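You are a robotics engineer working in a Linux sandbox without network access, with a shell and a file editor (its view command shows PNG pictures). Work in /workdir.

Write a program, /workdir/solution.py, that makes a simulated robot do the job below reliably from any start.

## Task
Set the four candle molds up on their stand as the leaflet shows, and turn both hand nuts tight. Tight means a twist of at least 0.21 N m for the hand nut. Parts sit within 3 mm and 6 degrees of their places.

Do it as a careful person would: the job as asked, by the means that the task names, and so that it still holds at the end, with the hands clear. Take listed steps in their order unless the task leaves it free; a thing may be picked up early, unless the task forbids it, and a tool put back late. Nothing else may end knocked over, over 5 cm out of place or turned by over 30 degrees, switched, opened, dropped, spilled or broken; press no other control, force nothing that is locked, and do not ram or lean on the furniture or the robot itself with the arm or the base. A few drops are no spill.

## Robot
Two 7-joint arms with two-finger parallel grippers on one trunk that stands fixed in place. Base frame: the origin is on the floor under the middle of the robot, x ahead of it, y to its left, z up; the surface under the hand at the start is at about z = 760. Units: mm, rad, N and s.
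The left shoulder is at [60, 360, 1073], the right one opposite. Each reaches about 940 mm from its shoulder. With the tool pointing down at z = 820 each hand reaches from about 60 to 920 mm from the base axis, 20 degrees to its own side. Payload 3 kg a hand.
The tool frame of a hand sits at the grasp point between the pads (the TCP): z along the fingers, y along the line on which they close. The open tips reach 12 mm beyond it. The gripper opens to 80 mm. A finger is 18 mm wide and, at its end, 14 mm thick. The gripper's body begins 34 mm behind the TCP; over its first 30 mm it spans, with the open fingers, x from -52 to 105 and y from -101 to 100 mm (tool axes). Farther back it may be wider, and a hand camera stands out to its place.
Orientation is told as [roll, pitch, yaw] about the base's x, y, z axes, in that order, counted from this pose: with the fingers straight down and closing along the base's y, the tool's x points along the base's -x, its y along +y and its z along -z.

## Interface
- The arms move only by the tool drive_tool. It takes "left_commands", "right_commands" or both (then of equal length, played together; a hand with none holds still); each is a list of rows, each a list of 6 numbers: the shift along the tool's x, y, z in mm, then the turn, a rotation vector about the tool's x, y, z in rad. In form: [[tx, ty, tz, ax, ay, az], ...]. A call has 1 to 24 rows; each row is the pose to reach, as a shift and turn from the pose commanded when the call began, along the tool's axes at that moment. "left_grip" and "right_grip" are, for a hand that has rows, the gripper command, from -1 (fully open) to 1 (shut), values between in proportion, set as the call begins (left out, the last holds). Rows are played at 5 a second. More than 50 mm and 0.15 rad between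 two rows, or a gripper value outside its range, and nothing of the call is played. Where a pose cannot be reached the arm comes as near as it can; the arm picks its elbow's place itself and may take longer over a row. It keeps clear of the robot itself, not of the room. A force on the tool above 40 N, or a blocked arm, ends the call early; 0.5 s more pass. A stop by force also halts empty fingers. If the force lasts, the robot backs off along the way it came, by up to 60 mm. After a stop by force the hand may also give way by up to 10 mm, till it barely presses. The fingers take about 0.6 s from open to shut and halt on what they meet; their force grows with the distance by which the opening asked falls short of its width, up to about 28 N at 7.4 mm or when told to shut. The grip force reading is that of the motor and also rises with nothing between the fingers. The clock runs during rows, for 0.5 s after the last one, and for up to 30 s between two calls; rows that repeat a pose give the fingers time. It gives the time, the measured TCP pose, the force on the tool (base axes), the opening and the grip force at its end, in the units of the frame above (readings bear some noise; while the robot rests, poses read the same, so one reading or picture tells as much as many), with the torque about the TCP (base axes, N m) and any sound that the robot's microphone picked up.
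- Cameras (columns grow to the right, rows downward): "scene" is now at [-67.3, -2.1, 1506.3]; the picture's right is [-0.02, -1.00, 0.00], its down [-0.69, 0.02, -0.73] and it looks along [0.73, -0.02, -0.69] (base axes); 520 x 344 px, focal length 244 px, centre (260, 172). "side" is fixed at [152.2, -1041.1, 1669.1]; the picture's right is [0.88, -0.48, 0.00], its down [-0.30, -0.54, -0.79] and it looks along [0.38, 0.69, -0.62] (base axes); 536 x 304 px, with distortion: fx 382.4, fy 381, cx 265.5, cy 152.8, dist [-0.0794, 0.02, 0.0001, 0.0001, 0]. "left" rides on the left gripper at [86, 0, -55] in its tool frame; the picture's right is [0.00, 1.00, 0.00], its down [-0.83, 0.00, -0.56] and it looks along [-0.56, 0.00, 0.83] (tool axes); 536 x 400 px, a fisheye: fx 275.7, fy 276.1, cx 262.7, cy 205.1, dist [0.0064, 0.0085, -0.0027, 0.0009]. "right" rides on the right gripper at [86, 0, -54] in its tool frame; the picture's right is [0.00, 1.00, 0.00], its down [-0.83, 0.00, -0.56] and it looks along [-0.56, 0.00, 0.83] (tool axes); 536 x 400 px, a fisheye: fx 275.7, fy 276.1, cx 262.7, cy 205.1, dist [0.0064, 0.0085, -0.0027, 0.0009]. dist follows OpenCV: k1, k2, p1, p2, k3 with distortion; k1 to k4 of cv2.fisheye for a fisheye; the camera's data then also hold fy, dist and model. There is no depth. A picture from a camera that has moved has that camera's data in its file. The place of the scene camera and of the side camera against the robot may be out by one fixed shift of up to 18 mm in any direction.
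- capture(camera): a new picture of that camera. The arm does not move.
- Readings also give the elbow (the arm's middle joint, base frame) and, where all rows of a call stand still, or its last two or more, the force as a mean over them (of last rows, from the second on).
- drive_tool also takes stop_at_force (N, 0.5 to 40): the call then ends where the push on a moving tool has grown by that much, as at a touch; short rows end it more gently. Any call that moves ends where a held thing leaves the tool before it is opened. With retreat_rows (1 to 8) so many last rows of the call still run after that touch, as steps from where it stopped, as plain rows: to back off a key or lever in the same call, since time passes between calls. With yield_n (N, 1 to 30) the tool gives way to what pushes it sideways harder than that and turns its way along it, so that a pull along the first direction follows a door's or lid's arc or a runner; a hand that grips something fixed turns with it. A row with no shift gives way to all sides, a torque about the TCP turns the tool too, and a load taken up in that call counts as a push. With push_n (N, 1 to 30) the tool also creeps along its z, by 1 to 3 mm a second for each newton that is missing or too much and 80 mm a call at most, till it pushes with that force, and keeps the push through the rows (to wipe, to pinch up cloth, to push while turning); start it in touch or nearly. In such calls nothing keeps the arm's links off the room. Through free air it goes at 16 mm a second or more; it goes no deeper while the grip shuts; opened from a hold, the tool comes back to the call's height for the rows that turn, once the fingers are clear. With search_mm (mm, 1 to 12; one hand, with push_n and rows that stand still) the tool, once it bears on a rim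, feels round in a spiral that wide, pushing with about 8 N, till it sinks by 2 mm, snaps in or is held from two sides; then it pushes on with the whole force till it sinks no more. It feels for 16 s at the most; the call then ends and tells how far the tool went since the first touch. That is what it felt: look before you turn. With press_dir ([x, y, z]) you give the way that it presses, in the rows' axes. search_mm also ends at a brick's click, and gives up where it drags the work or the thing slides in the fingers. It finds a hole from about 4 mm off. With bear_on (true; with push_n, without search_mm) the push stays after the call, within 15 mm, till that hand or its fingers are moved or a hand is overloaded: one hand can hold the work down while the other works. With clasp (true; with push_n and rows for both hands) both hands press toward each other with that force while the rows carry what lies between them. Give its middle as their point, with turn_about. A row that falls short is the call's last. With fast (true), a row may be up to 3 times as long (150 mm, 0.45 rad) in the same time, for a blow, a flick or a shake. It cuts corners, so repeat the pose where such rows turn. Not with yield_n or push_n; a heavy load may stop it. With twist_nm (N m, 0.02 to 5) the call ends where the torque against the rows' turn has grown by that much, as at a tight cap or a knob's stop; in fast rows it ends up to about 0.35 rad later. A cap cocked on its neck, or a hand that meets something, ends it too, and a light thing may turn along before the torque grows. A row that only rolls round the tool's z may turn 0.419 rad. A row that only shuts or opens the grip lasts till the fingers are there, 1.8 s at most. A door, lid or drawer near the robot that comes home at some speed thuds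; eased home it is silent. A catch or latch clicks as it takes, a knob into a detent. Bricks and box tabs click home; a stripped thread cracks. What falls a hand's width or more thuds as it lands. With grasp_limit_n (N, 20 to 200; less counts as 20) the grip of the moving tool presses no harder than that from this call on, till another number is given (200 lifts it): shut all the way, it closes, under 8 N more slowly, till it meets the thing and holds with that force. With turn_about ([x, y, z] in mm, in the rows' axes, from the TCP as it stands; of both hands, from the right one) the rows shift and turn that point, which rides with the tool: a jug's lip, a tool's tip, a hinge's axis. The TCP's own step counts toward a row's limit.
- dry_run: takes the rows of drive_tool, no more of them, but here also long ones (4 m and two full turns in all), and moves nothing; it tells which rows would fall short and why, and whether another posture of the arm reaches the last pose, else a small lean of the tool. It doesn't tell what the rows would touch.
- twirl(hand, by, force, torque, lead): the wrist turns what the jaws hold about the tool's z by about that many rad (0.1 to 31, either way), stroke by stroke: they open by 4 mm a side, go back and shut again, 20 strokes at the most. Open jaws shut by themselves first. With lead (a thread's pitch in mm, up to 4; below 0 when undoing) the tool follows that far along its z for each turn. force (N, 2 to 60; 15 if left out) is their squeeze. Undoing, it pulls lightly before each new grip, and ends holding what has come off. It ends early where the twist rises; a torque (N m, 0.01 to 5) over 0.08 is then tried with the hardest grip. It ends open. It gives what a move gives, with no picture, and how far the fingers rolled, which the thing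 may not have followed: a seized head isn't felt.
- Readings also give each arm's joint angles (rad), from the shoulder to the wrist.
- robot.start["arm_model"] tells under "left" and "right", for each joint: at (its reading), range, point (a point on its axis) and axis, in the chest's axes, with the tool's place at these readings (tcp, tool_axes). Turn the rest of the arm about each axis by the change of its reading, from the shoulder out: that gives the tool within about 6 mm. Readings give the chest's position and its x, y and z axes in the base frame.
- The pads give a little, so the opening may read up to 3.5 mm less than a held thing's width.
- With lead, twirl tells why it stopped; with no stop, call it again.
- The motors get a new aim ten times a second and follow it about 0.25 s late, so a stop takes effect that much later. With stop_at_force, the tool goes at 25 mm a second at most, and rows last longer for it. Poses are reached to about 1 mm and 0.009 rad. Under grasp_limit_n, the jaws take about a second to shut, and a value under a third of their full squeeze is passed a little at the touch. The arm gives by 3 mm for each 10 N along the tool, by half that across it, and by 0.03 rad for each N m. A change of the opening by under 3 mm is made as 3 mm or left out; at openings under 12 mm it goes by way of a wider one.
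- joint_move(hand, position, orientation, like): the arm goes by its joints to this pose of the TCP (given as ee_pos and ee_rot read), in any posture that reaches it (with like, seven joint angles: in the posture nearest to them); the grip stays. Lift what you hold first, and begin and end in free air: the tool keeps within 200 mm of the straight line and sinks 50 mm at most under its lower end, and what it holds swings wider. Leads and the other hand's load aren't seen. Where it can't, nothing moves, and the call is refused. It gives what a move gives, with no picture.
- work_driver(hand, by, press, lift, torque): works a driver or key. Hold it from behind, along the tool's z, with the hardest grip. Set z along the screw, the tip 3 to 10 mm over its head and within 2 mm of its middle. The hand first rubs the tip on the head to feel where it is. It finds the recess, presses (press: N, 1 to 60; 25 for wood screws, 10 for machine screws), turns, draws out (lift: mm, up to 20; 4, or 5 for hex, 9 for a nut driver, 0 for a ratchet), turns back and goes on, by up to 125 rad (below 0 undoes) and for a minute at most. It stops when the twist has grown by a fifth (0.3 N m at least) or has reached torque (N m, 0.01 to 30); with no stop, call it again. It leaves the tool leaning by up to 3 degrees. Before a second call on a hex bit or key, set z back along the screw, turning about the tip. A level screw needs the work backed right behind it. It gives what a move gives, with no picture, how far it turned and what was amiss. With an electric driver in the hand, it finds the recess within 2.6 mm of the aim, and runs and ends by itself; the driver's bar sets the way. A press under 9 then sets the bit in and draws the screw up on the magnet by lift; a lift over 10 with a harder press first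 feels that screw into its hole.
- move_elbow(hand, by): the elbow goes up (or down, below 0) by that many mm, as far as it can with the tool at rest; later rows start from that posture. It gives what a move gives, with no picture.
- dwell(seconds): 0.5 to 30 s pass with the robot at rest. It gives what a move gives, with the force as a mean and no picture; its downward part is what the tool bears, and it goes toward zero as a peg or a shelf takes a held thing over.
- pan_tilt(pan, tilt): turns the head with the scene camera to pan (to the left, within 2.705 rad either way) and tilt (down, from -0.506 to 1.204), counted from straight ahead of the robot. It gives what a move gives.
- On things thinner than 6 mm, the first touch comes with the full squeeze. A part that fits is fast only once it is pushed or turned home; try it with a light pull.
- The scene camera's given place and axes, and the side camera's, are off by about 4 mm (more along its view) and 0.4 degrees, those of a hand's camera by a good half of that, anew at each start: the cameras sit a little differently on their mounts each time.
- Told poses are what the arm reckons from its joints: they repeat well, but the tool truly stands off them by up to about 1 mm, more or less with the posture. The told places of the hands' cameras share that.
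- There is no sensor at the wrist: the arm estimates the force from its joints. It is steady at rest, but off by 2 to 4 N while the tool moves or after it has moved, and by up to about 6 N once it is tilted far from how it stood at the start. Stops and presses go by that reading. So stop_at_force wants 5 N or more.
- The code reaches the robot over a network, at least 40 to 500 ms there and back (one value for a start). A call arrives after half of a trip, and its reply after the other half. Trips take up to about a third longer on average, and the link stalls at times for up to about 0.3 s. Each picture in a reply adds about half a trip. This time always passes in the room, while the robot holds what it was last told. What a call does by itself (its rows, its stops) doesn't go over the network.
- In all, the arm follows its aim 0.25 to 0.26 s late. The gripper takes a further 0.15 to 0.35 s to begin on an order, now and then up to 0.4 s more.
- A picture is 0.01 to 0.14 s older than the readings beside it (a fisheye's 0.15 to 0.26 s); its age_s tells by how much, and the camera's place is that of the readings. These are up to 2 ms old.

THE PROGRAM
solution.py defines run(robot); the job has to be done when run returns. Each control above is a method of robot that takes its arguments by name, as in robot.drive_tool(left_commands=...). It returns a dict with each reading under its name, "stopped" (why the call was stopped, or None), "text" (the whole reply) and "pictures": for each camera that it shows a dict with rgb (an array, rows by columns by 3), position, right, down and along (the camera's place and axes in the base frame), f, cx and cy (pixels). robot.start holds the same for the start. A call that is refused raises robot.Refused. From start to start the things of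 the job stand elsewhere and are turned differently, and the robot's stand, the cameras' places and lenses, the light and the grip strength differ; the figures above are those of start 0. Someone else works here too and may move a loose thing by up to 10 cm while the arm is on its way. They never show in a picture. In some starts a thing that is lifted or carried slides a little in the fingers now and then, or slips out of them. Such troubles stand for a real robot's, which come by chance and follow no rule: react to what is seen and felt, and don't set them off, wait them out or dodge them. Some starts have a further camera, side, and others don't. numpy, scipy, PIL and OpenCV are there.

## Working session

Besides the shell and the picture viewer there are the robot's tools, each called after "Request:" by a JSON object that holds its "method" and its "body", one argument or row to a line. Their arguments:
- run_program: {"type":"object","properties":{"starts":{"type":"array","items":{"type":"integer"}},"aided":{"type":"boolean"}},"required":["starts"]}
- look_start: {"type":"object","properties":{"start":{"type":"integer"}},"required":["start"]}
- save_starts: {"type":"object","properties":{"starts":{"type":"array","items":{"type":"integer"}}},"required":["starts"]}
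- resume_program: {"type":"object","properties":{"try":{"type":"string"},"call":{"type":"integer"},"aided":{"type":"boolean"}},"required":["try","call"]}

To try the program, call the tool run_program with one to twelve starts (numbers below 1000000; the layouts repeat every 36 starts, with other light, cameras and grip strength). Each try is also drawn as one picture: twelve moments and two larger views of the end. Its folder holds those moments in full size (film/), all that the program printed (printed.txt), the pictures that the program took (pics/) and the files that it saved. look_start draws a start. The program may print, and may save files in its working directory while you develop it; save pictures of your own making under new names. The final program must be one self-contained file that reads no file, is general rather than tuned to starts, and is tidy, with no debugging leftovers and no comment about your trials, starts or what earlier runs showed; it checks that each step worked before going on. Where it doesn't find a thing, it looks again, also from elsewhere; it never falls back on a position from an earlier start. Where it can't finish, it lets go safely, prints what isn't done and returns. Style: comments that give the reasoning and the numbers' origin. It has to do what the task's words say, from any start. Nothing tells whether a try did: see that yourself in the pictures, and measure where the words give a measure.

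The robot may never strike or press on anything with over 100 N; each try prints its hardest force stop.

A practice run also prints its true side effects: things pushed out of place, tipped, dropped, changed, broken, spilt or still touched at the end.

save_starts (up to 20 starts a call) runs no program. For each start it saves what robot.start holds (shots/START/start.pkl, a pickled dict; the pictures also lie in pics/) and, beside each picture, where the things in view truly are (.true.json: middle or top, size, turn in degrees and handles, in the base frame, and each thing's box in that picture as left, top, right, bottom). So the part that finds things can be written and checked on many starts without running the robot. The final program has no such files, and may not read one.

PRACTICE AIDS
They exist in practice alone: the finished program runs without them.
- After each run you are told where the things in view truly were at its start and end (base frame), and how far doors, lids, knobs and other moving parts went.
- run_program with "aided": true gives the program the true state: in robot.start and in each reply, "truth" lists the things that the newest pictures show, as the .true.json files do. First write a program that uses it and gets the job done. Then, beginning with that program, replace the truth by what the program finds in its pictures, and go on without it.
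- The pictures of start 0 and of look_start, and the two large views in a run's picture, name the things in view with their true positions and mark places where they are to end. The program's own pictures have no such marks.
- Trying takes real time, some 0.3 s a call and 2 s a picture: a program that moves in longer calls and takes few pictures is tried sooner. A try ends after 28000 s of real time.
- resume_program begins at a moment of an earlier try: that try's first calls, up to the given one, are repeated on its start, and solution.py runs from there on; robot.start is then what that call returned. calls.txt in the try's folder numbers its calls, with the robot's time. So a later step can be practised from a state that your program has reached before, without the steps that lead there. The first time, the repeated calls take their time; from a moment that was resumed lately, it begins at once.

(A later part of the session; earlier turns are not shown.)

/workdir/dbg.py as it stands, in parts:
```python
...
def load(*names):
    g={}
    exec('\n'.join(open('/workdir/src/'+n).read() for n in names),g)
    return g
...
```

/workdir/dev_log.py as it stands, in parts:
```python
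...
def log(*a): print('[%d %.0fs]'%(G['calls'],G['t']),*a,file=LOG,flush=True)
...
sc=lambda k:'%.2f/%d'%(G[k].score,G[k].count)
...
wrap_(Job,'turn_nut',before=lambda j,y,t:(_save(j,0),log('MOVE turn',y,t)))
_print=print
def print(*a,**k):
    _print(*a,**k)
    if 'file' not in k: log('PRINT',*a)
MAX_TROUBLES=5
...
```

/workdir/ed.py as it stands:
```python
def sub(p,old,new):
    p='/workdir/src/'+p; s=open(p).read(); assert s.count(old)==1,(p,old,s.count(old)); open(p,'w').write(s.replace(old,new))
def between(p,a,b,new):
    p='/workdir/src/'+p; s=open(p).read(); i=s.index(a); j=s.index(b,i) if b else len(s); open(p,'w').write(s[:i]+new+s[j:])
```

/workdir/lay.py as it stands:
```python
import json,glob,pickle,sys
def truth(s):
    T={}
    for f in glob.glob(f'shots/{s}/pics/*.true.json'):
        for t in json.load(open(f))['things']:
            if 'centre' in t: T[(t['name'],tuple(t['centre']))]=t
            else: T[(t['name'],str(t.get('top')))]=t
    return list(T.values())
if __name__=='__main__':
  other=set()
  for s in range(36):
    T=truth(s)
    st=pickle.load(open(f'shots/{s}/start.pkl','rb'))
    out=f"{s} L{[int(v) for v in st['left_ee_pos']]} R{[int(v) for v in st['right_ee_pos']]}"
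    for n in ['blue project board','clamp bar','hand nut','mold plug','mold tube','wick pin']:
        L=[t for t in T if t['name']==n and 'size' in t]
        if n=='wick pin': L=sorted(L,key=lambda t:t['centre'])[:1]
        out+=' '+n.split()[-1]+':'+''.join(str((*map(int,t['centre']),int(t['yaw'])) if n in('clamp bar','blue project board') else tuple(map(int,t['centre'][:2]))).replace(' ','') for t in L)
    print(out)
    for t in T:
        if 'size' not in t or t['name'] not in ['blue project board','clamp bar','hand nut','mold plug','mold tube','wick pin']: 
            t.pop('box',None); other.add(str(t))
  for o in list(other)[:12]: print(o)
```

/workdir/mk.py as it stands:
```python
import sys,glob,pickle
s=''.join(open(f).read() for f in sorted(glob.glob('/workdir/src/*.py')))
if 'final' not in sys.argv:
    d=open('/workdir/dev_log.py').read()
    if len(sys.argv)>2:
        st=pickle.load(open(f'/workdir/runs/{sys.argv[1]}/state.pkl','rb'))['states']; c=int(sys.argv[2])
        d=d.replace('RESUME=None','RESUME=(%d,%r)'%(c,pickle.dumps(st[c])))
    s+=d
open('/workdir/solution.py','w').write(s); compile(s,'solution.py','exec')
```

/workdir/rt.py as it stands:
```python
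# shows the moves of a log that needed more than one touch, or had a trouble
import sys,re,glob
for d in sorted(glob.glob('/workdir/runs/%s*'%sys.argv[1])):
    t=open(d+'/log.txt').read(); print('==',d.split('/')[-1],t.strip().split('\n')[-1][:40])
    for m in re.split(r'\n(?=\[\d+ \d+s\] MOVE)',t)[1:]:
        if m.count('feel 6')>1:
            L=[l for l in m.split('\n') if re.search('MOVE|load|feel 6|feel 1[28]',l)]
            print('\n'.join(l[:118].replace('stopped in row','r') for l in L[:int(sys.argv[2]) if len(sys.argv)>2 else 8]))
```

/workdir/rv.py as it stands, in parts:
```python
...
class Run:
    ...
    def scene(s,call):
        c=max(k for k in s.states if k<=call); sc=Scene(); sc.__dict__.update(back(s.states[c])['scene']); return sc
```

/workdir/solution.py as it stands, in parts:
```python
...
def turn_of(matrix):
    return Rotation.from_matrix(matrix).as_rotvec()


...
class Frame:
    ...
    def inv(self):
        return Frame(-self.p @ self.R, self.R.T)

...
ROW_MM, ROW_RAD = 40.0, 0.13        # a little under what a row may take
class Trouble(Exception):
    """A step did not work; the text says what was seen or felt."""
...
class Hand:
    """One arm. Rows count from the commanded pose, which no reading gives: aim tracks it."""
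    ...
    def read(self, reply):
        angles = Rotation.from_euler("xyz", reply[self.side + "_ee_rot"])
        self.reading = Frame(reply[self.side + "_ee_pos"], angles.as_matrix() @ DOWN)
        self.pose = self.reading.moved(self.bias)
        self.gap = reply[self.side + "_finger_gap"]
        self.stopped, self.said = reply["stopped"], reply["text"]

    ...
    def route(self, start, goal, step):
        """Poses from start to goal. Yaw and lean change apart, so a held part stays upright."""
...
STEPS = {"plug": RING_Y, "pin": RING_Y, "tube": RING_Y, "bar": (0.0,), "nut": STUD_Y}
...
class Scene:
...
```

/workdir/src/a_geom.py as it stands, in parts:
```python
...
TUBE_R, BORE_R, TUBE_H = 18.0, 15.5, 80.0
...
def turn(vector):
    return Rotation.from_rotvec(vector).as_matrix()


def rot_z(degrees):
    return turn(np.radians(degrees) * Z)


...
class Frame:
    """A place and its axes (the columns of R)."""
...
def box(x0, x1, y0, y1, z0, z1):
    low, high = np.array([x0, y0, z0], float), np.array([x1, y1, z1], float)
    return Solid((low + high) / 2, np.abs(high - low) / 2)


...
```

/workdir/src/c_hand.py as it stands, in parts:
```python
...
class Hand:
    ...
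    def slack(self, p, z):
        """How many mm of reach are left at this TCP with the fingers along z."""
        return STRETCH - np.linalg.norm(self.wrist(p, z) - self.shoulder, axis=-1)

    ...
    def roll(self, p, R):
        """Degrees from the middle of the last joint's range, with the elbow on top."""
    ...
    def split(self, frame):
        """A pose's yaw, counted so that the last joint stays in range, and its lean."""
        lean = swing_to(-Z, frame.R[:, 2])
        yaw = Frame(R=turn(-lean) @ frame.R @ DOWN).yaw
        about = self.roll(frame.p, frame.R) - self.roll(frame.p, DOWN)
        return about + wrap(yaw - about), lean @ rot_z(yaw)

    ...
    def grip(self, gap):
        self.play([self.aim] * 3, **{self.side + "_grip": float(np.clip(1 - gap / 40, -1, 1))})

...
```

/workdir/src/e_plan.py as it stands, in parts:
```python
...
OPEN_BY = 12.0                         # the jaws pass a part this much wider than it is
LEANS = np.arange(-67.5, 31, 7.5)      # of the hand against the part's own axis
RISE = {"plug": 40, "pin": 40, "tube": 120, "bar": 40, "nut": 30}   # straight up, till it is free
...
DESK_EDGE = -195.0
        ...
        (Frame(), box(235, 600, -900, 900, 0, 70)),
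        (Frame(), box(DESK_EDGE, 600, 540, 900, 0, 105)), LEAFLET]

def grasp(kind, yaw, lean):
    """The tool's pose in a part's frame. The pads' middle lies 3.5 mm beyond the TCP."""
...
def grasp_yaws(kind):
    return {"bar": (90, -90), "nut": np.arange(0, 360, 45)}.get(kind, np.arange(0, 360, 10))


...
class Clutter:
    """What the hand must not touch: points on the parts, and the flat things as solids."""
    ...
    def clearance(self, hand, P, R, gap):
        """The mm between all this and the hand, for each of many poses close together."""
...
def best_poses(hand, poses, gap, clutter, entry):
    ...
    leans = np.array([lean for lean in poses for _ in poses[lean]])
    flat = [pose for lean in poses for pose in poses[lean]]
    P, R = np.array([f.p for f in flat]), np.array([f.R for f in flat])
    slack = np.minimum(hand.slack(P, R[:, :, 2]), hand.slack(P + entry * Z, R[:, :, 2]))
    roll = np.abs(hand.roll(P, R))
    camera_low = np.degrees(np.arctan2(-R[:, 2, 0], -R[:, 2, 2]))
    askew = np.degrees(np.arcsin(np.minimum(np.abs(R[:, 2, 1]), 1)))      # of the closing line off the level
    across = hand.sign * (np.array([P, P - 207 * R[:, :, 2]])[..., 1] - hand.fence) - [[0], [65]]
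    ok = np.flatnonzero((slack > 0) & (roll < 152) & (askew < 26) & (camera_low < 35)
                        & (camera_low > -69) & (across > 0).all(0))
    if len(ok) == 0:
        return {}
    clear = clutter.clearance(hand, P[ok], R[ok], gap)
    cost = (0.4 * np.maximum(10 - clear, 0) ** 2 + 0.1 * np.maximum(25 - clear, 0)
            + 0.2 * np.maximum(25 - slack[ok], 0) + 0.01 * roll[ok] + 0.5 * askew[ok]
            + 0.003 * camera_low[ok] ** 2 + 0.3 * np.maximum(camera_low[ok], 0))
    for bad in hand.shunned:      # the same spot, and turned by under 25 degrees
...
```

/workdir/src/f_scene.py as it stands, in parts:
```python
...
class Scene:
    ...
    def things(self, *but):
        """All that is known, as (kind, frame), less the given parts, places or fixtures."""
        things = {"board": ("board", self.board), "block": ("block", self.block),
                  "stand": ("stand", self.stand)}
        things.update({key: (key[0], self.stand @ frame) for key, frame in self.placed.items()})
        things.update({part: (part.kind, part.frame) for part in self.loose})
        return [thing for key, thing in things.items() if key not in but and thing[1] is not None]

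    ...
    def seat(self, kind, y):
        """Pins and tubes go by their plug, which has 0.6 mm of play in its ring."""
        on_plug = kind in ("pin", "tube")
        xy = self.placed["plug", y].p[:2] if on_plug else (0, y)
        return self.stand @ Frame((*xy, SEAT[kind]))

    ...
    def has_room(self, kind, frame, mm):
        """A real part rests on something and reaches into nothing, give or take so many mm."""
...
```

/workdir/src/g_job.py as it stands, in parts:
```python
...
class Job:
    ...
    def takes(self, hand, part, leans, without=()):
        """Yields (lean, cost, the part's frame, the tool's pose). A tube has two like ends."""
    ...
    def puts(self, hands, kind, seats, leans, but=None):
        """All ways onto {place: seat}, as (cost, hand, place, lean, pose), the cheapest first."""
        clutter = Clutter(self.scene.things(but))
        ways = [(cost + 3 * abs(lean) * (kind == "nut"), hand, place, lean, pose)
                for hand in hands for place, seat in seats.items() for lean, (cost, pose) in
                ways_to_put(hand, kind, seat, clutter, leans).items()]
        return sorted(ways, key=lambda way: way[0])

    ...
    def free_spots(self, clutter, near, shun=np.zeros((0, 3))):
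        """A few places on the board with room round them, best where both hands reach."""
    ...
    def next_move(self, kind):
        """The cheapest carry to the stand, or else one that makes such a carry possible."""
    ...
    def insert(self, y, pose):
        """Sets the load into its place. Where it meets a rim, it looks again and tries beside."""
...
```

```bash
cd /workdir && sed -n 136,147p runs/016_start71/log.txt | cut -c1-250; sed -n 212,228p runs/016_start71/calls.txt; sed -n 400,420p runs/016_start71/calls.txt; python3 rt.py 016 8
```

```text
[212 434s] MOVE tube left [867.6  84.2 812.7] -> 32.0 cost 26.1 yaw 110->170 lean -68
[217 451s]    follow tube [868.5  85.7 772.9] 0.98/143 err [-0.5 -0.3  0.9] tilt 0.0/0
[219 454s]    follow tube [868.3  85.9 773.1] 0.94/142 err [-0.7 -0.1  1.1] tilt 0.0/0
[220 457s]    feel 10 False off [ 0.   0.2 -0. ] gap 47.9 
[221 457s]    follow tube [868.3  86.1 772.9] 0.88/142 err [-0.7  0.1  0.9] tilt 0.0/0
[226 467s] PRINT Trying again: the left arm did not get to its goal: None
[227 468s] PRINT Looking again: the left arm did not get to its goal: None
[231 479s]    feel 5 True off [ 0.9 -0.6  3. ] gap 36.0 stopped in row 7 (left hand): the force on the tool changed 
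[260 533s]    placed tube 96.0 False [-1.8  0.2 -0.4] 0.24/357 
[260 533s]    placed tube 32.0 False [-0.6 -0.8 -0.2] 0.24/349 
[260 533s]    placed tube -96.0 False [-1.  -0.  -0.6] 0.18/335 
[268 559s]  inspect tube [743.8 193.6 778.9] 88 0.93/201
212 433.8 s capture
213 441.6 s drive_tool
214 447.3 s drive_tool
215 449.4 s drive_tool
216 451.1 s drive_tool
217 451.3 s capture
218 453.7 s drive_tool
219 453.9 s capture
220 457.0 s drive_tool
221 457.2 s capture
222 459.6 s drive_tool
223 461.1 s drive_tool
224 465.3 s drive_tool
225 466.2 s drive_tool
226 467.1 s drive_tool
227 468.0 s drive_tool
228 469.3 s drive_tool
400 848.6 s drive_tool
401 852.5 s drive_tool
402 853.8 s drive_tool
403 857.5 s drive_tool
404 857.7 s capture
405 861.0 s drive_tool
406 862.7 s drive_tool
407 862.9 s capture
408 866.8 s drive_tool
409 867.0 s capture
410 870.8 s drive_tool
411 871.0 s capture
412 873.6 s drive_tool
413 873.8 s capture
414 875.5 s drive_tool
415 876.8 s drive_tool
416 880.5 s drive_tool
== 016_start38 [392 1023s] END cpu 71 elbow 361.2 [('ba
== 016_start39 [423 1140s] END cpu 88 elbow 359.8 [('ba
== 016_start46 [366 1070s] END cpu 76 elbow 353.0 [('ba
[284 562s] MOVE nut right [ 669.8 -562.7  781.2] -> -140.0 cost 0.4 yaw 22->50 lean -0
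[295 582s]    load [-0.5  0.4 18. ] 0.09/58 [ 800.5 -350.2  938.2] err [0.5 0.8 0.7] tilt 0.1/0
[297 584s]    load [-0.7  0.4 18.1] 0.11/57 [ 800.5 -350.7  919.2] err [1.5 0.3 0.7] tilt 0.2/0
[298 587s]    feel 6 True off [ 0.3 -0.1 10.8] gap 28.9 r 5 (right hand): the force on the tool changed
[300 588s]    load [-0.8  0.4 18.2] 0.12/57 [ 801.1 -351.1  919.1] err [ 1.1 -0.1  0.6] tilt 0.2/0
[301 590s]    feel 6 True off [ 0.4  0.3 10.5] gap 28.9 r 5 (right hand): the force on the tool changed
[303 592s]    load [-0.9  0.4 18.2] 0.12/57 [ 800.6 -351.   919. ] err [ 1.6 -0.   0.5] tilt 0.1/0
[304 594s]    feel 6 True off [-0.3  0.4  3.7] gap 28.9 r 6 (right hand): the force on the tool changed
== 016_start48 [415 1132s] END cpu 108 elbow 361.1 [('b
== 016_start69 [423 1177s] END cpu 83 elbow 358.1 [('ba
[333 624s] MOVE nut right [ 699.4 -444.1  781.7] -> -140.0 cost 0.4 yaw 23->50 lean -0
[344 643s]    load [-0.3  0.7 18.5] 0.16/62 [ 798.1 -299.1  939.5] err [0.1 2.9 1. ] tilt 0.4/1
[346 645s]    load [-0.3  0.7 18.5] 0.10/60 [ 799.2 -298.1  918.9] err [-0.8  2.9  0.4] tilt 0.2/0
[347 647s]    feel 6 True off [ 0.1 -0.3 11.2] gap 29.2 r 5 (right hand): the force on the tool changed
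[349 648s]    load [-0.3  0.7 18.5] 0.10/60 [ 799.4 -299.   918.7] err [-0.6  2.9  0.2] tilt 0.2/0
[350 650s]    feel 6 True off [0.2 1.2 4.4] gap 29.2 r 6 (right hand): the force on the tool changed
== 016_start71 [416 880s] END cpu 119 elbow 368.2 [('pi
```

View /workdir/runs/016_start71/film.png

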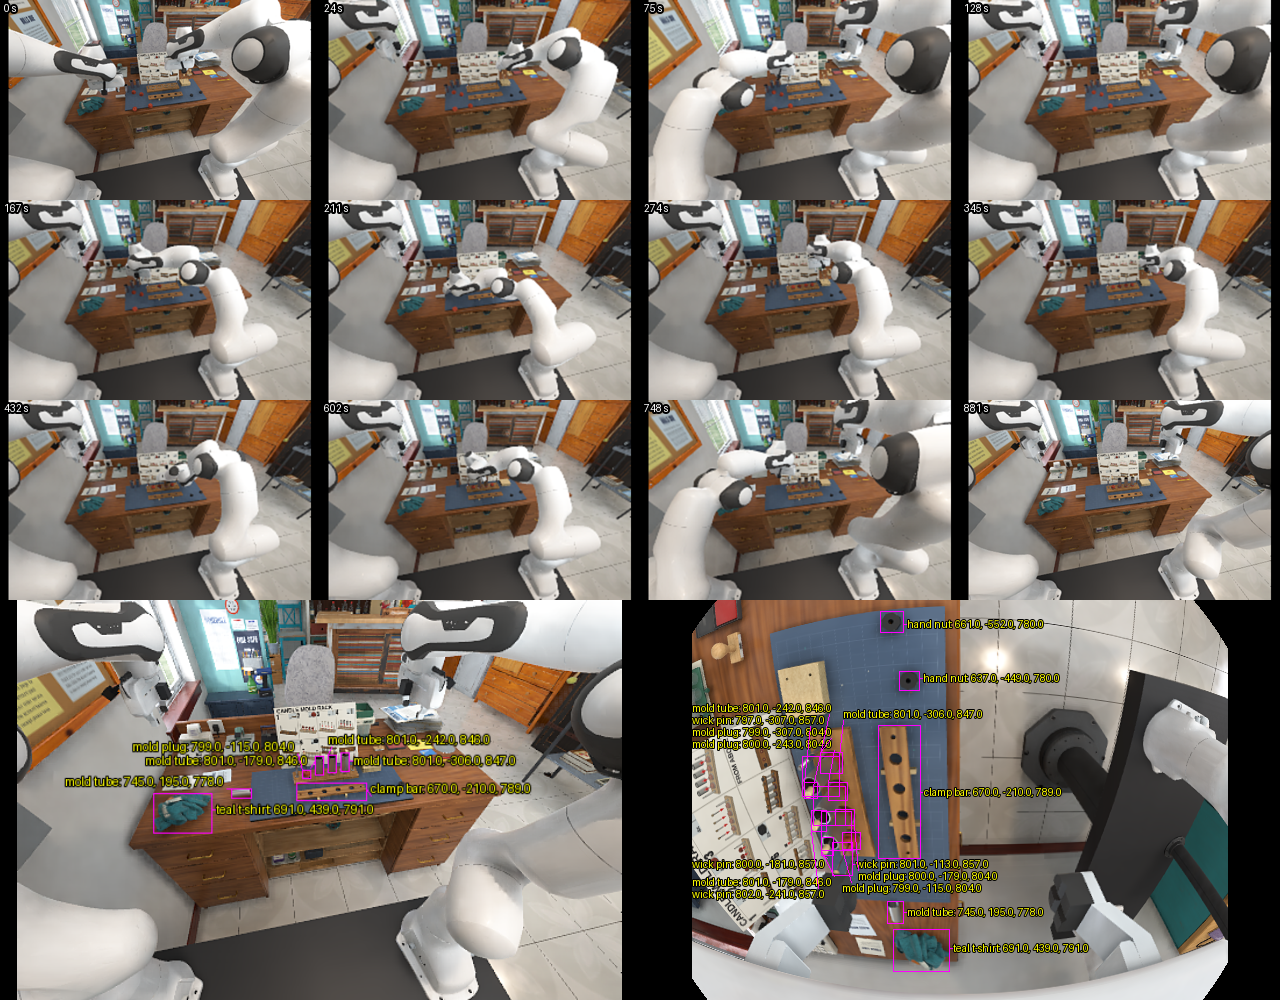

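```bash
cd /workdir && cat > t24.py <<'EOF'
from rv import *
import t8
r=Run('016_start71'); j=Job(t8.Rob); j.scene=sc=r.scene(399); j.right.fence=sc.board.p[1]+375
p=[p for p in sc.loose if p.kind=='tube'][0]; print(p.frame.p,p.frame.R[:,2],p.middle,sc.board.p)
cl=Clutter(sc.things(p))
for hand in (j.right,j.left):
    print(hand.side,'takes',[(l,round(c,1),round(po.yaw)) for l,c,f,po in j.takes(hand,p,LEANS)])
    print(' puts',[(round(c),l,round(po.yaw)) for c,h,y,l,po in j.puts([hand],'tube',{96:sc.seat('tube',96)},LEANS)])
    S=dict(enumerate(j.free_spots(Clutter(sc.things()),p.middle)))
    print(' aside',[s.p for s in S.values()],[(round(c),y,l) for c,h,y,l,po in j.puts([hand],'tube',S,LEANS,p) if l<-50])
    for frame in (p.frame,p.frame@Frame(TUBE_H*Z,turn(np.pi*X))):
        for lean in (-67.5,-60):
            ps=[frame@grasp('tube',y,lean) for y in grasp_yaws('tube')]; q=min(ps,key=lambda f:f.R[2,2])
            print('   ',lean,q.p,q.R[:,2].round(2),'slack %.0f roll %.0f clear %.1f'%(hand.slack(q.p,q.R[:,2]),hand.roll(q.p,q.R),cl.clearance(hand,q.p[None],q.R[None],48)[0]))
EOF
python3 t24.py; grep -n "dry_run" *.py | head
```

```text
[744.9 233.6 780. ] [-0. -1. -0.] [744.3 193.6 779.8] [ 739.3 -211.9  760.8]
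right takes []
 puts [(17, np.float64(-30.0), -110), (20, np.float64(-15.0), 140), (21, np.float64(22.5), 60), (21, np.float64(-7.5), 150), (22, np.float64(30.0), 70), (22, np.float64(7.5), 40), (22, np.float64(15.0), 50), (23, np.float64(0.0), 60), (27, np.float64(-22.5), 110)]
 aside [array([679. ,  98.1, 772.8]), array([724.1,  38.1, 772.8]), array([619. ,  98. , 772.8])] [(8, 0, np.float64(-52.5)), (8, 2, np.float64(-52.5)), (8, 1, np.float64(-52.5)), (11, 2, np.float64(-60.0)), (11, 0, np.float64(-60.0)), (11, 1, np.float64(-60.0)), (14, 0, np.float64(-67.5)), (14, 1, np.float64(-67.5)), (14, 2, np.float64(-67.5))]
    -67.5 [743.8 154.2 782.9] [ 0.   0.4 -0.9] slack -19 roll 16 clear -9.4
    -60 [743.7 153.8 782.7] [ 0.   0.5 -0.9] slack -10 roll 21 clear -4.8
    -67.5 [744.9 232.9 783.3] [-0.  -0.4 -0.9] slack -165 roll -180 clear -36.0
    -60 [744.9 233.3 783. ] [-0.  -0.5 -0.9] slack -186 roll -180 clear -39.9
left takes []
 puts []
 aside [array([679. ,  98.1, 772.8]), array([724.1,  38.1, 772.8]), array([619. ,  98. , 772.8])] [(8, 2, np.float64(-52.5)), (8, 0, np.float64(-52.5)), (8, 1, np.float64(-52.5)), (11, 1, np.float64(-60.0)), (11, 0, np.float64(-60.0)), (11, 2, np.float64(-60.0)), (14, 1, np.float64(-67.5)), (14, 0, np.float64(-67.5)), (14, 2, np.float64(-67.5))]
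    -67.5 [743.8 154.2 782.9] [ 0.   0.4 -0.9] slack 55 roll 166 clear -9.4
    -60 [743.7 153.8 782.7] [ 0.   0.5 -0.9] slack 43 roll 169 clear -4.8
    -67.5 [744.9 232.9 783.3] [-0.  -0.4 -0.9] slack 105 roll -59 clear -36.0
    -60 [744.9 233.3 783. ] [-0.  -0.5 -0.9] slack 105 roll -66 clear -39.9
```

```bash
cd /workdir && cat t8.py | head -40; python3 - <<'EOF'
import json,glob,collections
S=collections.Counter()
for d in sorted(glob.glob('/workdir/shots/*'),key=lambda d:int(d.split('/')[-1])):
    T={}
    for f in glob.glob(d+'/**/*.true.json',recursive=True):
        J=json.load(open(f)); J=J if isinstance(J,list) else J.get('things',J)
        for t in J: T[(t['name'],tuple(t.get('centre',[])))]=t
    b=[t for t in T.values() if 'board' in t['name']][0]['centre']
    for t in T.values():
        if 'mold' not in t['name'] and 'nut' not in t['name'] and 'pin' not in t['name'] and 'bar' not in t['name'] and 'board' not in t['name'] and 'centre' in t: S[(t['name'],t['centre'][0]-b[0],t['centre'][1]-b[1],t['centre'][2],tuple(t.get('size',[])),t.get('yaw'))]+=1
        elif t.get('tilt',0)>10: print(d.split('/')[-1],t['name'],t['centre'][0]-b[0],t['centre'][1]-b[1],t['centre'][2],t['tilt'],end=' | ')
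print()
for k,v in S.items(): print(k,v)
EOF
```

```text
from dbg import *
import sys,time
from lay import truth
np.set_printoptions(precision=1,suppress=True,linewidth=200)
g=load('a_geom.py','b_fit.py','c_hand.py','d_find.py','e_plan.py'); globals().update(g)
class Rob: start=pickle.load(open('shots/0/start.pkl','rb'))
H={s:Hand(Rob,s) for s in('left','right')}
def layout(s):
    T=truth(s); off=[t for t in T if t['name']=='clamp bar'][0]['centre'][1]+160
    th=[('board',Frame([740,-160+off,760])),('stand',Frame([800,-160+off,772])),('bar',Frame([670,-160+off,784]))]
    for t in T:
        k={'mold plug':'plug','mold tube':'tube','hand nut':'nut','wick pin':'pin'}.get(t['name'])
        if not k: continue
        c=np.array(t['centre']); R=np.eye(3)
        if t['tilt']>5:
            head=180 if c[0]<580 else 90 if c[1]>0 else -90
            R=rot_z(head)@turn(np.radians(t['tilt'])*Y)
        elif k=='nut': R=rot_z(t['yaw']+22.5)
        th.append((k,Frame(c-R[:,2]*HEIGHT[k]/2,R)))
    return th,off
def show(w): return ' '.join('%g:%.0f@%.0f'%(l,w[l][0],w[l][1].yaw) for l in sorted(w))
if __name__=='__main__':
  for off in(-50,0,50,100):
    st=Frame([800,-160+off,772]); base=[('board',Frame([740,-160+off,760])),('stand',st)]
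    Zs={'plug':18,'pin':21,'tube':32}
    for kind,have in(('plug',['plug']),('pin',['plug','pin']),('tube',['plug','pin','tube'])):
        for y in RING_Y:
            th=base+[(k,st@Frame([0,yy,Zs[k]])) for k in have for yy in RING_Y if not(k==kind and yy==y)]
            for h in H:
                t=time.time(); w=ways_to_put(H[h],kind,st@Frame([0,y,Zs[kind]]),Clutter(th),125 if kind=='tube' else 40)
                if w: print(off,kind,y,h,'%.1fs'%(time.time()-t),show(w))
3 mold plug -74.0 374.0 781.0 36 | 3 mold plug -176.0 274.0 780.0 31 | Traceback (most recent call last):
  File "<stdin>", line 8, in <module>
IndexError: list index out of range
```

```bash
cd /workdir && cat lay.py | head -20; python3 - <<'EOF'
import collections
from lay import truth
S=collections.Counter()
for s in range(36):
    T=truth(s); b=[740,[t for t in T if t['name']=='clamp bar'][0]['centre'][1]]
    for t in T:
        if 'centre' not in t: continue
        if not any(k in t['name'] for k in('mold','nut','pin','bar','board')): S[(t['name'],t['centre'][0]-b[0],t['centre'][1]-b[1],t['centre'][2],tuple(t.get('size',[])),t.get('yaw'))]+=1
        elif t.get('tilt',0)>10: print(s,t['name'][5:],int(t['centre'][0]-b[0]),int(t['centre'][1]-b[1]),int(t['centre'][2]),t['tilt'],end=' | ')
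print()
for k,v in S.items(): print(k,v)
EOF
```

```text
import json,glob,pickle,sys
def truth(s):
    T={}
    for f in glob.glob(f'shots/{s}/pics/*.true.json'):
        for t in json.load(open(f))['things']:
            if 'centre' in t: T[(t['name'],tuple(t['centre']))]=t
            else: T[(t['name'],str(t.get('top')))]=t
    return list(T.values())
if __name__=='__main__':
  other=set()
  for s in range(36):
    T=truth(s)
    st=pickle.load(open(f'shots/{s}/start.pkl','rb'))
    out=f"{s} L{[int(v) for v in st['left_ee_pos']]} R{[int(v) for v in st['right_ee_pos']]}"
    for n in ['blue project board','clamp bar','hand nut','mold plug','mold tube','wick pin']:
        L=[t for t in T if t['name']==n and 'size' in t]
        if n=='wick pin': L=sorted(L,key=lambda t:t['centre'])[:1]
        out+=' '+n.split()[-1]+':'+''.join(str((*map(int,t['centre']),int(t['yaw'])) if n in('clamp bar','blue project board') else tuple(map(int,t['centre'][:2]))).replace(' ','') for t in L)
    print(out)
    for t in T:
3 plug -74 374 781 36 | 3 plug -176 274 780 31 | 4 plug -175 77 780 33 | 5 plug -174 339 781 38 | 6 nut -89 -382 775 90 | 12 nut -184 14 775 90 | 17 plug 107 376 780 31 | 17 nut -55 -375 774 51 | 18 plug -176 232 780 31 | 18 plug -173 342 781 42 | 19 plug -104 375 780 32 | 19 nut -83 -380 775 90 | 20 plug -174 83 781 37 | 21 plug -8 374 781 39 | 23 plug -175 188 780 33 | 25 plug -175 290 780 32 | 28 nut -56 -375 774 54 | 29 plug 3 373 781 45 | 31 plug -175 125 781 34 | 32 nut -35 -376 773 42 | 34 nut -52 -374 775 52 | 35 tube 5 405 778 90 | 35 plug -173 283 781 41 | 
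('teal t-shirt', -49.0, 649.0, 791.0, (), None) 15
```

```bash
cd /workdir && cat > /tmp/e.py <<'EOF'
import sys; sys.path.insert(0,'/workdir')
from ed import *
sub('e_plan.py','LEANS = np.arange(-67.5, 31, 7.5) ','LEANS = np.arange(-67.5, 53, 7.5) ')
sub('e_plan.py','(camera_low < 35)','(camera_low < 54)')
sub('e_plan.py','box(DESK_EDGE, 600, 540, 900, 0, 105)','box(DESK_EDGE, 600, 555, 900, 0, 70)')
EOF
python3 /tmp/e.py; python3 t24.py | cut -c1-250; cat > t25.py <<'EOF'
# lying tubes anywhere: is there a plan?
from rv import *
import t8
rng=np.random.default_rng(0); r=Run('016_start71'); n=0
for i in range(int(sys.argv[1])):
    j=Job(t8.Rob); j.scene=sc=r.scene(399); j.right.fence=sc.board.p[1]+375
    p=[p for p in sc.loose if p.kind=='tube'][0]; sc.loose.remove(p)
    while True:
        c=np.array([rng.uniform(-150,150),rng.uniform(-420,440),0]); R=rot_z(rng.uniform(0,360))@turn(np.pi/2*X)
        c[2]=18+12*(abs(c[1])<365); f=sc.board@Frame(c-R[:,2]*40,R)
        if sc.has_room('tube',f,1): break
    p.frame=f; sc.loose.append(p); t0=time.time()
    try: m=j.next_move('tube'); s='%s %.0f lean %.0f %s'%(m.hand.side,m.cost,np.degrees(np.arctan2(-m.grip.R[2,0],-m.grip.R[2,2])),m.place)
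    except Trouble as e: s='FAIL'; n+=1
    print(c[:2].round(),R[:2,2].round(1),s,'%.0fs'%(time.time()-t0),flush=True)
print(n)
EOF
python3 t25.py 30
```

```text
[744.9 233.6 780. ] [-0. -1. -0.] [744.3 193.6 779.8] [ 739.3 -211.9  760.8]
right takes [(np.float64(45.0), np.float64(31.7), -91), (np.float64(37.5), np.float64(47.4), -91)]
 puts [(17, np.float64(-30.0), -110), (20, np.float64(-15.0), 140), (21, np.float64(22.5), 60), (21, np.float64(-7.5), 150), (22, np.float64(30.0), 70), (22, np.float64(7.5), 40), (22, np.float64(15.0), 50), (23, np.float64(0.0), 60), (27, np.float64
 aside [array([679. ,  98.1, 772.8]), array([724.1,  38.1, 772.8]), array([619. ,  98. , 772.8])] [(8, 0, np.float64(-52.5)), (8, 2, np.float64(-52.5)), (8, 1, np.float64(-52.5)), (11, 2, np.float64(-60.0)), (11, 0, np.float64(-60.0)), (11, 1, np.flo
    -67.5 [743.8 154.2 782.9] [ 0.   0.4 -0.9] slack -19 roll 16 clear -9.4
    -60 [743.7 153.8 782.7] [ 0.   0.5 -0.9] slack -10 roll 21 clear -4.8
    -67.5 [744.9 232.9 783.3] [-0.  -0.4 -0.9] slack -165 roll -180 clear -12.5
    -60 [744.9 233.3 783. ] [-0.  -0.5 -0.9] slack -186 roll -180 clear -24.9
left takes [(np.float64(45.0), np.float64(25.4), -91), (np.float64(37.5), np.float64(44.5), -91), (np.float64(52.5), np.float64(23.7), -91), (np.float64(52.5), np.float64(6.5), 89), (np.float64(45.0), np.float64(15.3), 89)]
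 puts []
 aside [array([679. ,  98.1, 772.8]), array([724.1,  38.1, 772.8]), array([619. ,  98. , 772.8])] [(8, 2, np.float64(-52.5)), (8, 0, np.float64(-52.5)), (8, 1, np.float64(-52.5)), (11, 1, np.float64(-60.0)), (11, 0, np.float64(-60.0)), (11, 2, np.flo
    -67.5 [743.8 154.2 782.9] [ 0.   0.4 -0.9] slack 55 roll 166 clear -9.4
    -60 [743.7 153.8 782.7] [ 0.   0.5 -0.9] slack 43 roll 169 clear -4.8
    -67.5 [744.9 232.9 783.3] [-0.  -0.4 -0.9] slack 105 roll -59 clear -12.5
    -60 [744.9 233.3 783. ] [-0.  -0.5 -0.9] slack 105 roll -66 clear -24.9
[-145.  279.] [-0.5 -0.9] right 24 lean 30 96.0 1s
[ 32. 207.] [-0.3  1. ] left 23 lean -68 None 3s
[131. 282.] [ 0. -1.] left 50 lean -60 None 3s
[ 107. -391.] [-1.   0.1] right 42 lean -67 None 3s
[-97. 322.] [-0.3  1. ] right 42 lean 30 96.0 4s
[144. 170.] [-0.8  0.6] FAIL 3s
[ -4. 345.] [-0.4 -0.9] right 42 lean 30 96.0 4s
[-125.  296.] [-1.  -0.2] right 19 lean 30 96.0 1s
[-78. 334.] [ 0.4 -0.9] right 42 lean 30 96.0 4s
[ -49. -291.] [0.3 1. ] right 50 lean 30 96.0 4s
[ -29. -249.] [ 0.5 -0.8] right 27 lean -68 None 3s
[-22. 113.] [-0. -1.] FAIL 5s
[-26. 212.] [-1.   0.2] right 41 lean 30 96.0 3s
[ 130. -321.] [-1.   0.1] FAIL 2s
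[128. 412.] [ 0.1 -1. ] left 47 lean 53 None 3s
[109. 424.] [-0.3 -1. ] left 48 lean 53 None 3s
[-105.  416.] [-0.6 -0.8] left 44 lean 45 None 3s
[-138.  210.] [-0.7  0.8] left 22 lean -68 None 3s
[-141.  199.] [ 0.1 -1. ] left 23 lean -68 None 4s
[-130.  304.] [ 0.4 -0.9] right 42 lean 30 96.0 4s
[-26. 284.] [-0.7  0.7] left 22 lean -68 None 3s
[ 138. -102.] [-0.3  0.9] FAIL 3s
[ 28. 310.] [ 0.8 -0.6] left 23 lean -68 None 3s
[-28. 363.] [ 0.3 -1. ] right 45 lean 30 96.0 3s
[-147. -106.] [ 0.5 -0.9] right 24 lean 30 96.0 2s
[ -3. 420.] [-1.  -0.2] left 24 lean -68 None 2s
[ -57. -188.] [-0.8 -0.7] right 42 lean 30 96.0 3s
[ 148. -148.] [ 0.9 -0.4] FAIL 4s
[114. 279.] [-0.9  0.5] left 23 lean -68 None 3s
[-31. 363.] [-0.4  0.9] left 22 lean -68 None 3s
5
```

```bash
cd /workdir && python3 - <<'EOF'
s=open('dev_log.py').read()
s=s.replace("_print=print\n","""_mv=Hand.move
def _fr(h,f): return '%s yaw %.0f z %s roll %.0f slack %.0f'%(f.p,f.yaw,np.round(f.R[:,2]*100),h.roll(f.p,f.R),h.slack(f.p,f.R[:,2]))
def _mvlog(h,*goals,**k):
    a=h.aim
    if G.get('dry'):
        P=[];s=a
        for g in goals: P+=h.route(s,g,ROW_MM); s=g
        P=P[::-1][::int(np.ceil(len(P)/24))][::-1]
        try: r=h.robot.r.dry_run(**{h.side+'_commands':[np.r_[(a.inv()@p).p,turn_of((a.inv()@p).R)].tolist() for p in P]}); log('  DRY',len(P),{k:v for k,v in r.items() if k not in('pictures',) and not k.startswith(('left_','right_','chest','head'))})
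        except Exception as e: log('  DRY',repr(e))
    try: _mv(h,*goals,**k)
    except Trouble:
        log('  STUCK from',_fr(h,a),'at',_fr(h,h.pose),'goals',[_fr(h,g) for g in goals],[l for l in h.said.split('\\n') if not l.startswith(('chest','head','right_' if h.sign>0 else 'left_'))]); raise
    if G.get('dry'): log('  moved',_fr(h,h.pose),[l for l in h.said.split('\\n') if l.startswith((h.side+'_joint',h.side+'_elbow'))])
Hand.move=_mvlog
_print=print
""")
open('dev_log.py','w').write(s)
EOF
python3 mk.py && python3 - <<'EOF'
import pickle
st=pickle.load(open('/workdir/runs/016_start71/state.pkl','rb'))['states']; print(sorted(st))
open('/workdir/solution.py','a').write('''
_run=run
def run(robot):
    global RESUME,MAX_TROUBLES
    G['dry']=True
    if robot.start['time']<600:
        RESUME=(212,%r); MAX_TROUBLES=1
    else:
        RESUME=(399,%r); nm=Job.next_move
        def once(j,k): Job.next_move=nm; raise Trouble('x')
        Job.next_move=once; STEPS.pop('nut'); STEPS.pop('bar'); Job.turn_nut=lambda *a:None
        se=Scene.search; Scene.search=lambda s,v,k: se(s,v,k) if k in STEPS else []
    _run(robot)
'''%(pickle.dumps(st[212]),pickle.dumps(st[399])))
EOF
python3 -c "compile(open('/workdir/solution.py').read(),'s','exec')"
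```

```text
[45, 64, 81, 99, 120, 138, 156, 173, 191, 212, 268, 289, 305, 328, 363, 399]
```

Request:
{"method": "resume_program", "body": {
  "try": "016_start71",
  "call": 212,
  "aided": true
}}

```text
start 71: the program ran to its end; ended at 489 s after 32 calls; force stops 0; side effects: none; picture: runs/017_start71/film.png
truly, at the start (base frame, mm): mold plug middle [738.0, 6.0, 784.0], turned -78.0 degrees; wick pin middle [860.0, -423.0, 837.0], turned -90.0 degrees; mold tube middle [745.0, 195.0, 778.0], turned 179.0 degrees; mold plug middle [780.0, 76.0, 784.0], turned -165.0 degrees; wick pin middle [858.0, -478.0, 837.0], turned -90.0 degrees; mold tube middle [874.0, 28.0, 812.0], turned 45.0 degrees; mold plug middle [578.0, -57.0, 784.0], turned -153.0 degrees; wick pin middle [812.0, -423.0, 837.0], turned -90.0 degrees; mold tube middle [869.0, 86.0, 812.0], turned -7.0 degrees; mold plug middle [567.0, 73.0, 781.0], turned -128.0 degrees; wick pin middle [811.0, -478.0, 837.0], turned -90.0 degrees; mold tube middle [811.0, 137.0, 812.0], turned 176.0 degrees; clamp bar middle [670.0, -210.0, 789.0], turned -90.0 degrees; hand nut middle [637.0, -449.0, 780.0], turned 39.0 degrees; hand nut middle [661.0, -552.0, 780.0], turned -151.0 degrees; blue project board middle [740.0, -210.0, 780.0], turned -90.0 degrees
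truly, at the end (base frame, mm): mold plug middle [800.0, -243.0, 804.0], turned 172.0 degrees; wick pin middle [801.0, -114.0, 857.0], turned -109.0 degrees; mold tube middle [745.0, 195.0, 778.0], turned 179.0 degrees; mold plug middle [800.0, -306.0, 804.0], turned 125.0 degrees; wick pin middle [800.0, -306.0, 857.0], turned -160.0 degrees; mold tube middle [874.0, 28.0, 812.0], turned 45.0 degrees; mold plug middle [801.0, -178.0, 804.0], turned -172.0 degrees; wick pin middle [803.0, -178.0, 857.0], turned -70.0 degrees; mold tube middle [635.0, 86.0, 812.0], turned 133.0 degrees; mold plug middle [799.0, -115.0, 804.0], turned 95.0 degrees; wick pin middle [802.0, -241.0, 857.0], turned -71.0 degrees; mold tube middle [801.0, -242.0, 846.0], turned 156.0 degrees; clamp bar middle [670.0, -210.0, 789.0], turned -90.0 degrees; hand nut middle [637.0, -449.0, 780.0], turned 39.0 degrees; hand nut middle [661.0, -552.0, 780.0], turned -151.0 degrees; teal t-shirt middle [691.0, 439.0, 791.0], its own corners (two of the hem, then the upper outer ends) [[659.0, 428.0, 769.0], [685.0, 421.0, 761.0], [749.0, 353.0, 761.0], [664.0, 539.0, 762.0]], the middle of its top edge [735.0, 456.0, 762.0], 21% lying open
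Trying again: the left arm did not get to its goal: None
Looking again: the left arm did not get to its goal: None
Not done: 3 tube(s) not in place, 1 bar(s) not in place, 2 nut(s) not in place, the nuts not tight
```

Request:
{"method": "resume_program", "body": {
  "try": "016_start71",
  "call": 399,
  "aided": true
}}

```text
start 71: the program ran to its end; ended at 817 s after 20 calls; force stops 2, the hardest at 73 N; side effects: none; picture: runs/018_start71/film.png
truly, at the start (base frame, mm): mold plug middle [738.0, 6.0, 784.0], turned -78.0 degrees; wick pin middle [860.0, -423.0, 837.0], turned -90.0 degrees; mold tube middle [745.0, 195.0, 778.0], turned 179.0 degrees; mold plug middle [780.0, 76.0, 784.0], turned -165.0 degrees; wick pin middle [858.0, -478.0, 837.0], turned -90.0 degrees; mold tube middle [874.0, 28.0, 812.0], turned 45.0 degrees; mold plug middle [578.0, -57.0, 784.0], turned -153.0 degrees; wick pin middle [812.0, -423.0, 837.0], turned -90.0 degrees; mold tube middle [869.0, 86.0, 812.0], turned -7.0 degrees; mold plug middle [567.0, 73.0, 781.0], turned -128.0 degrees; wick pin middle [811.0, -478.0, 837.0], turned -90.0 degrees; mold tube middle [811.0, 137.0, 812.0], turned 176.0 degrees; clamp bar middle [670.0, -210.0, 789.0], turned -90.0 degrees; hand nut middle [637.0, -449.0, 780.0], turned 39.0 degrees; hand nut middle [661.0, -552.0, 780.0], turned -151.0 degrees; blue project board middle [740.0, -210.0, 780.0], turned -90.0 degrees
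truly, at the end (base frame, mm): mold plug middle [794.0, -236.0, 804.0], turned 173.0 degrees; wick pin middle [794.0, -108.0, 857.0], turned -108.0 degrees; mold tube middle [737.0, 202.0, 778.0], turned -180.0 degrees; mold plug middle [795.0, -299.0, 804.0], turned 125.0 degrees; wick pin middle [796.0, -301.0, 857.0], turned -158.0 degrees; mold tube middle [813.0, 48.0, 790.0], turned 73.0 degrees; mold plug middle [795.0, -171.0, 804.0], turned -171.0 degrees; wick pin middle [793.0, -170.0, 857.0], turned -68.0 degrees; mold tube middle [794.0, -172.0, 849.0], turned 81.0 degrees; mold plug middle [792.0, -108.0, 804.0], turned 96.0 degrees; wick pin middle [794.0, -233.0, 857.0], turned -70.0 degrees; mold tube middle [795.0, -235.0, 846.0], turned 156.0 degrees; clamp bar middle [664.0, -204.0, 789.0], turned -90.0 degrees; hand nut middle [633.0, -443.0, 780.0], turned 40.0 degrees; hand nut middle [657.0, -546.0, 780.0], turned -151.0 degrees; mold stand middle [794.0, -203.0, 841.0], turned -90.0 degrees
Looking again: x
Looking again: the left arm did not get to its goal: stopped in row 2 (left hand): the arm was blocked; the commanded pose is now the measured one
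Looking again: the left arm did not get to its goal: stopped in row 2 (left hand): the arm was blocked (forearm on something outside); the commanded pose is now the measured one
Looking again: the left arm did not get to its goal: stopped in row 2 (left hand): the arm was blocked; the commanded pose is now the measured one
Looking again: the left arm did not get to its goal: stopped in row 2 (left hand): the arm was blocked (forearm on something outside); the commanded pose is now the measured one
The hand is not parked: the left arm did not get to its goal: stopped in row 2 (left hand): the arm was blocked; the commanded pose is now the measured one
Not done: 1 tube(s) not in place, the nuts not tight
```

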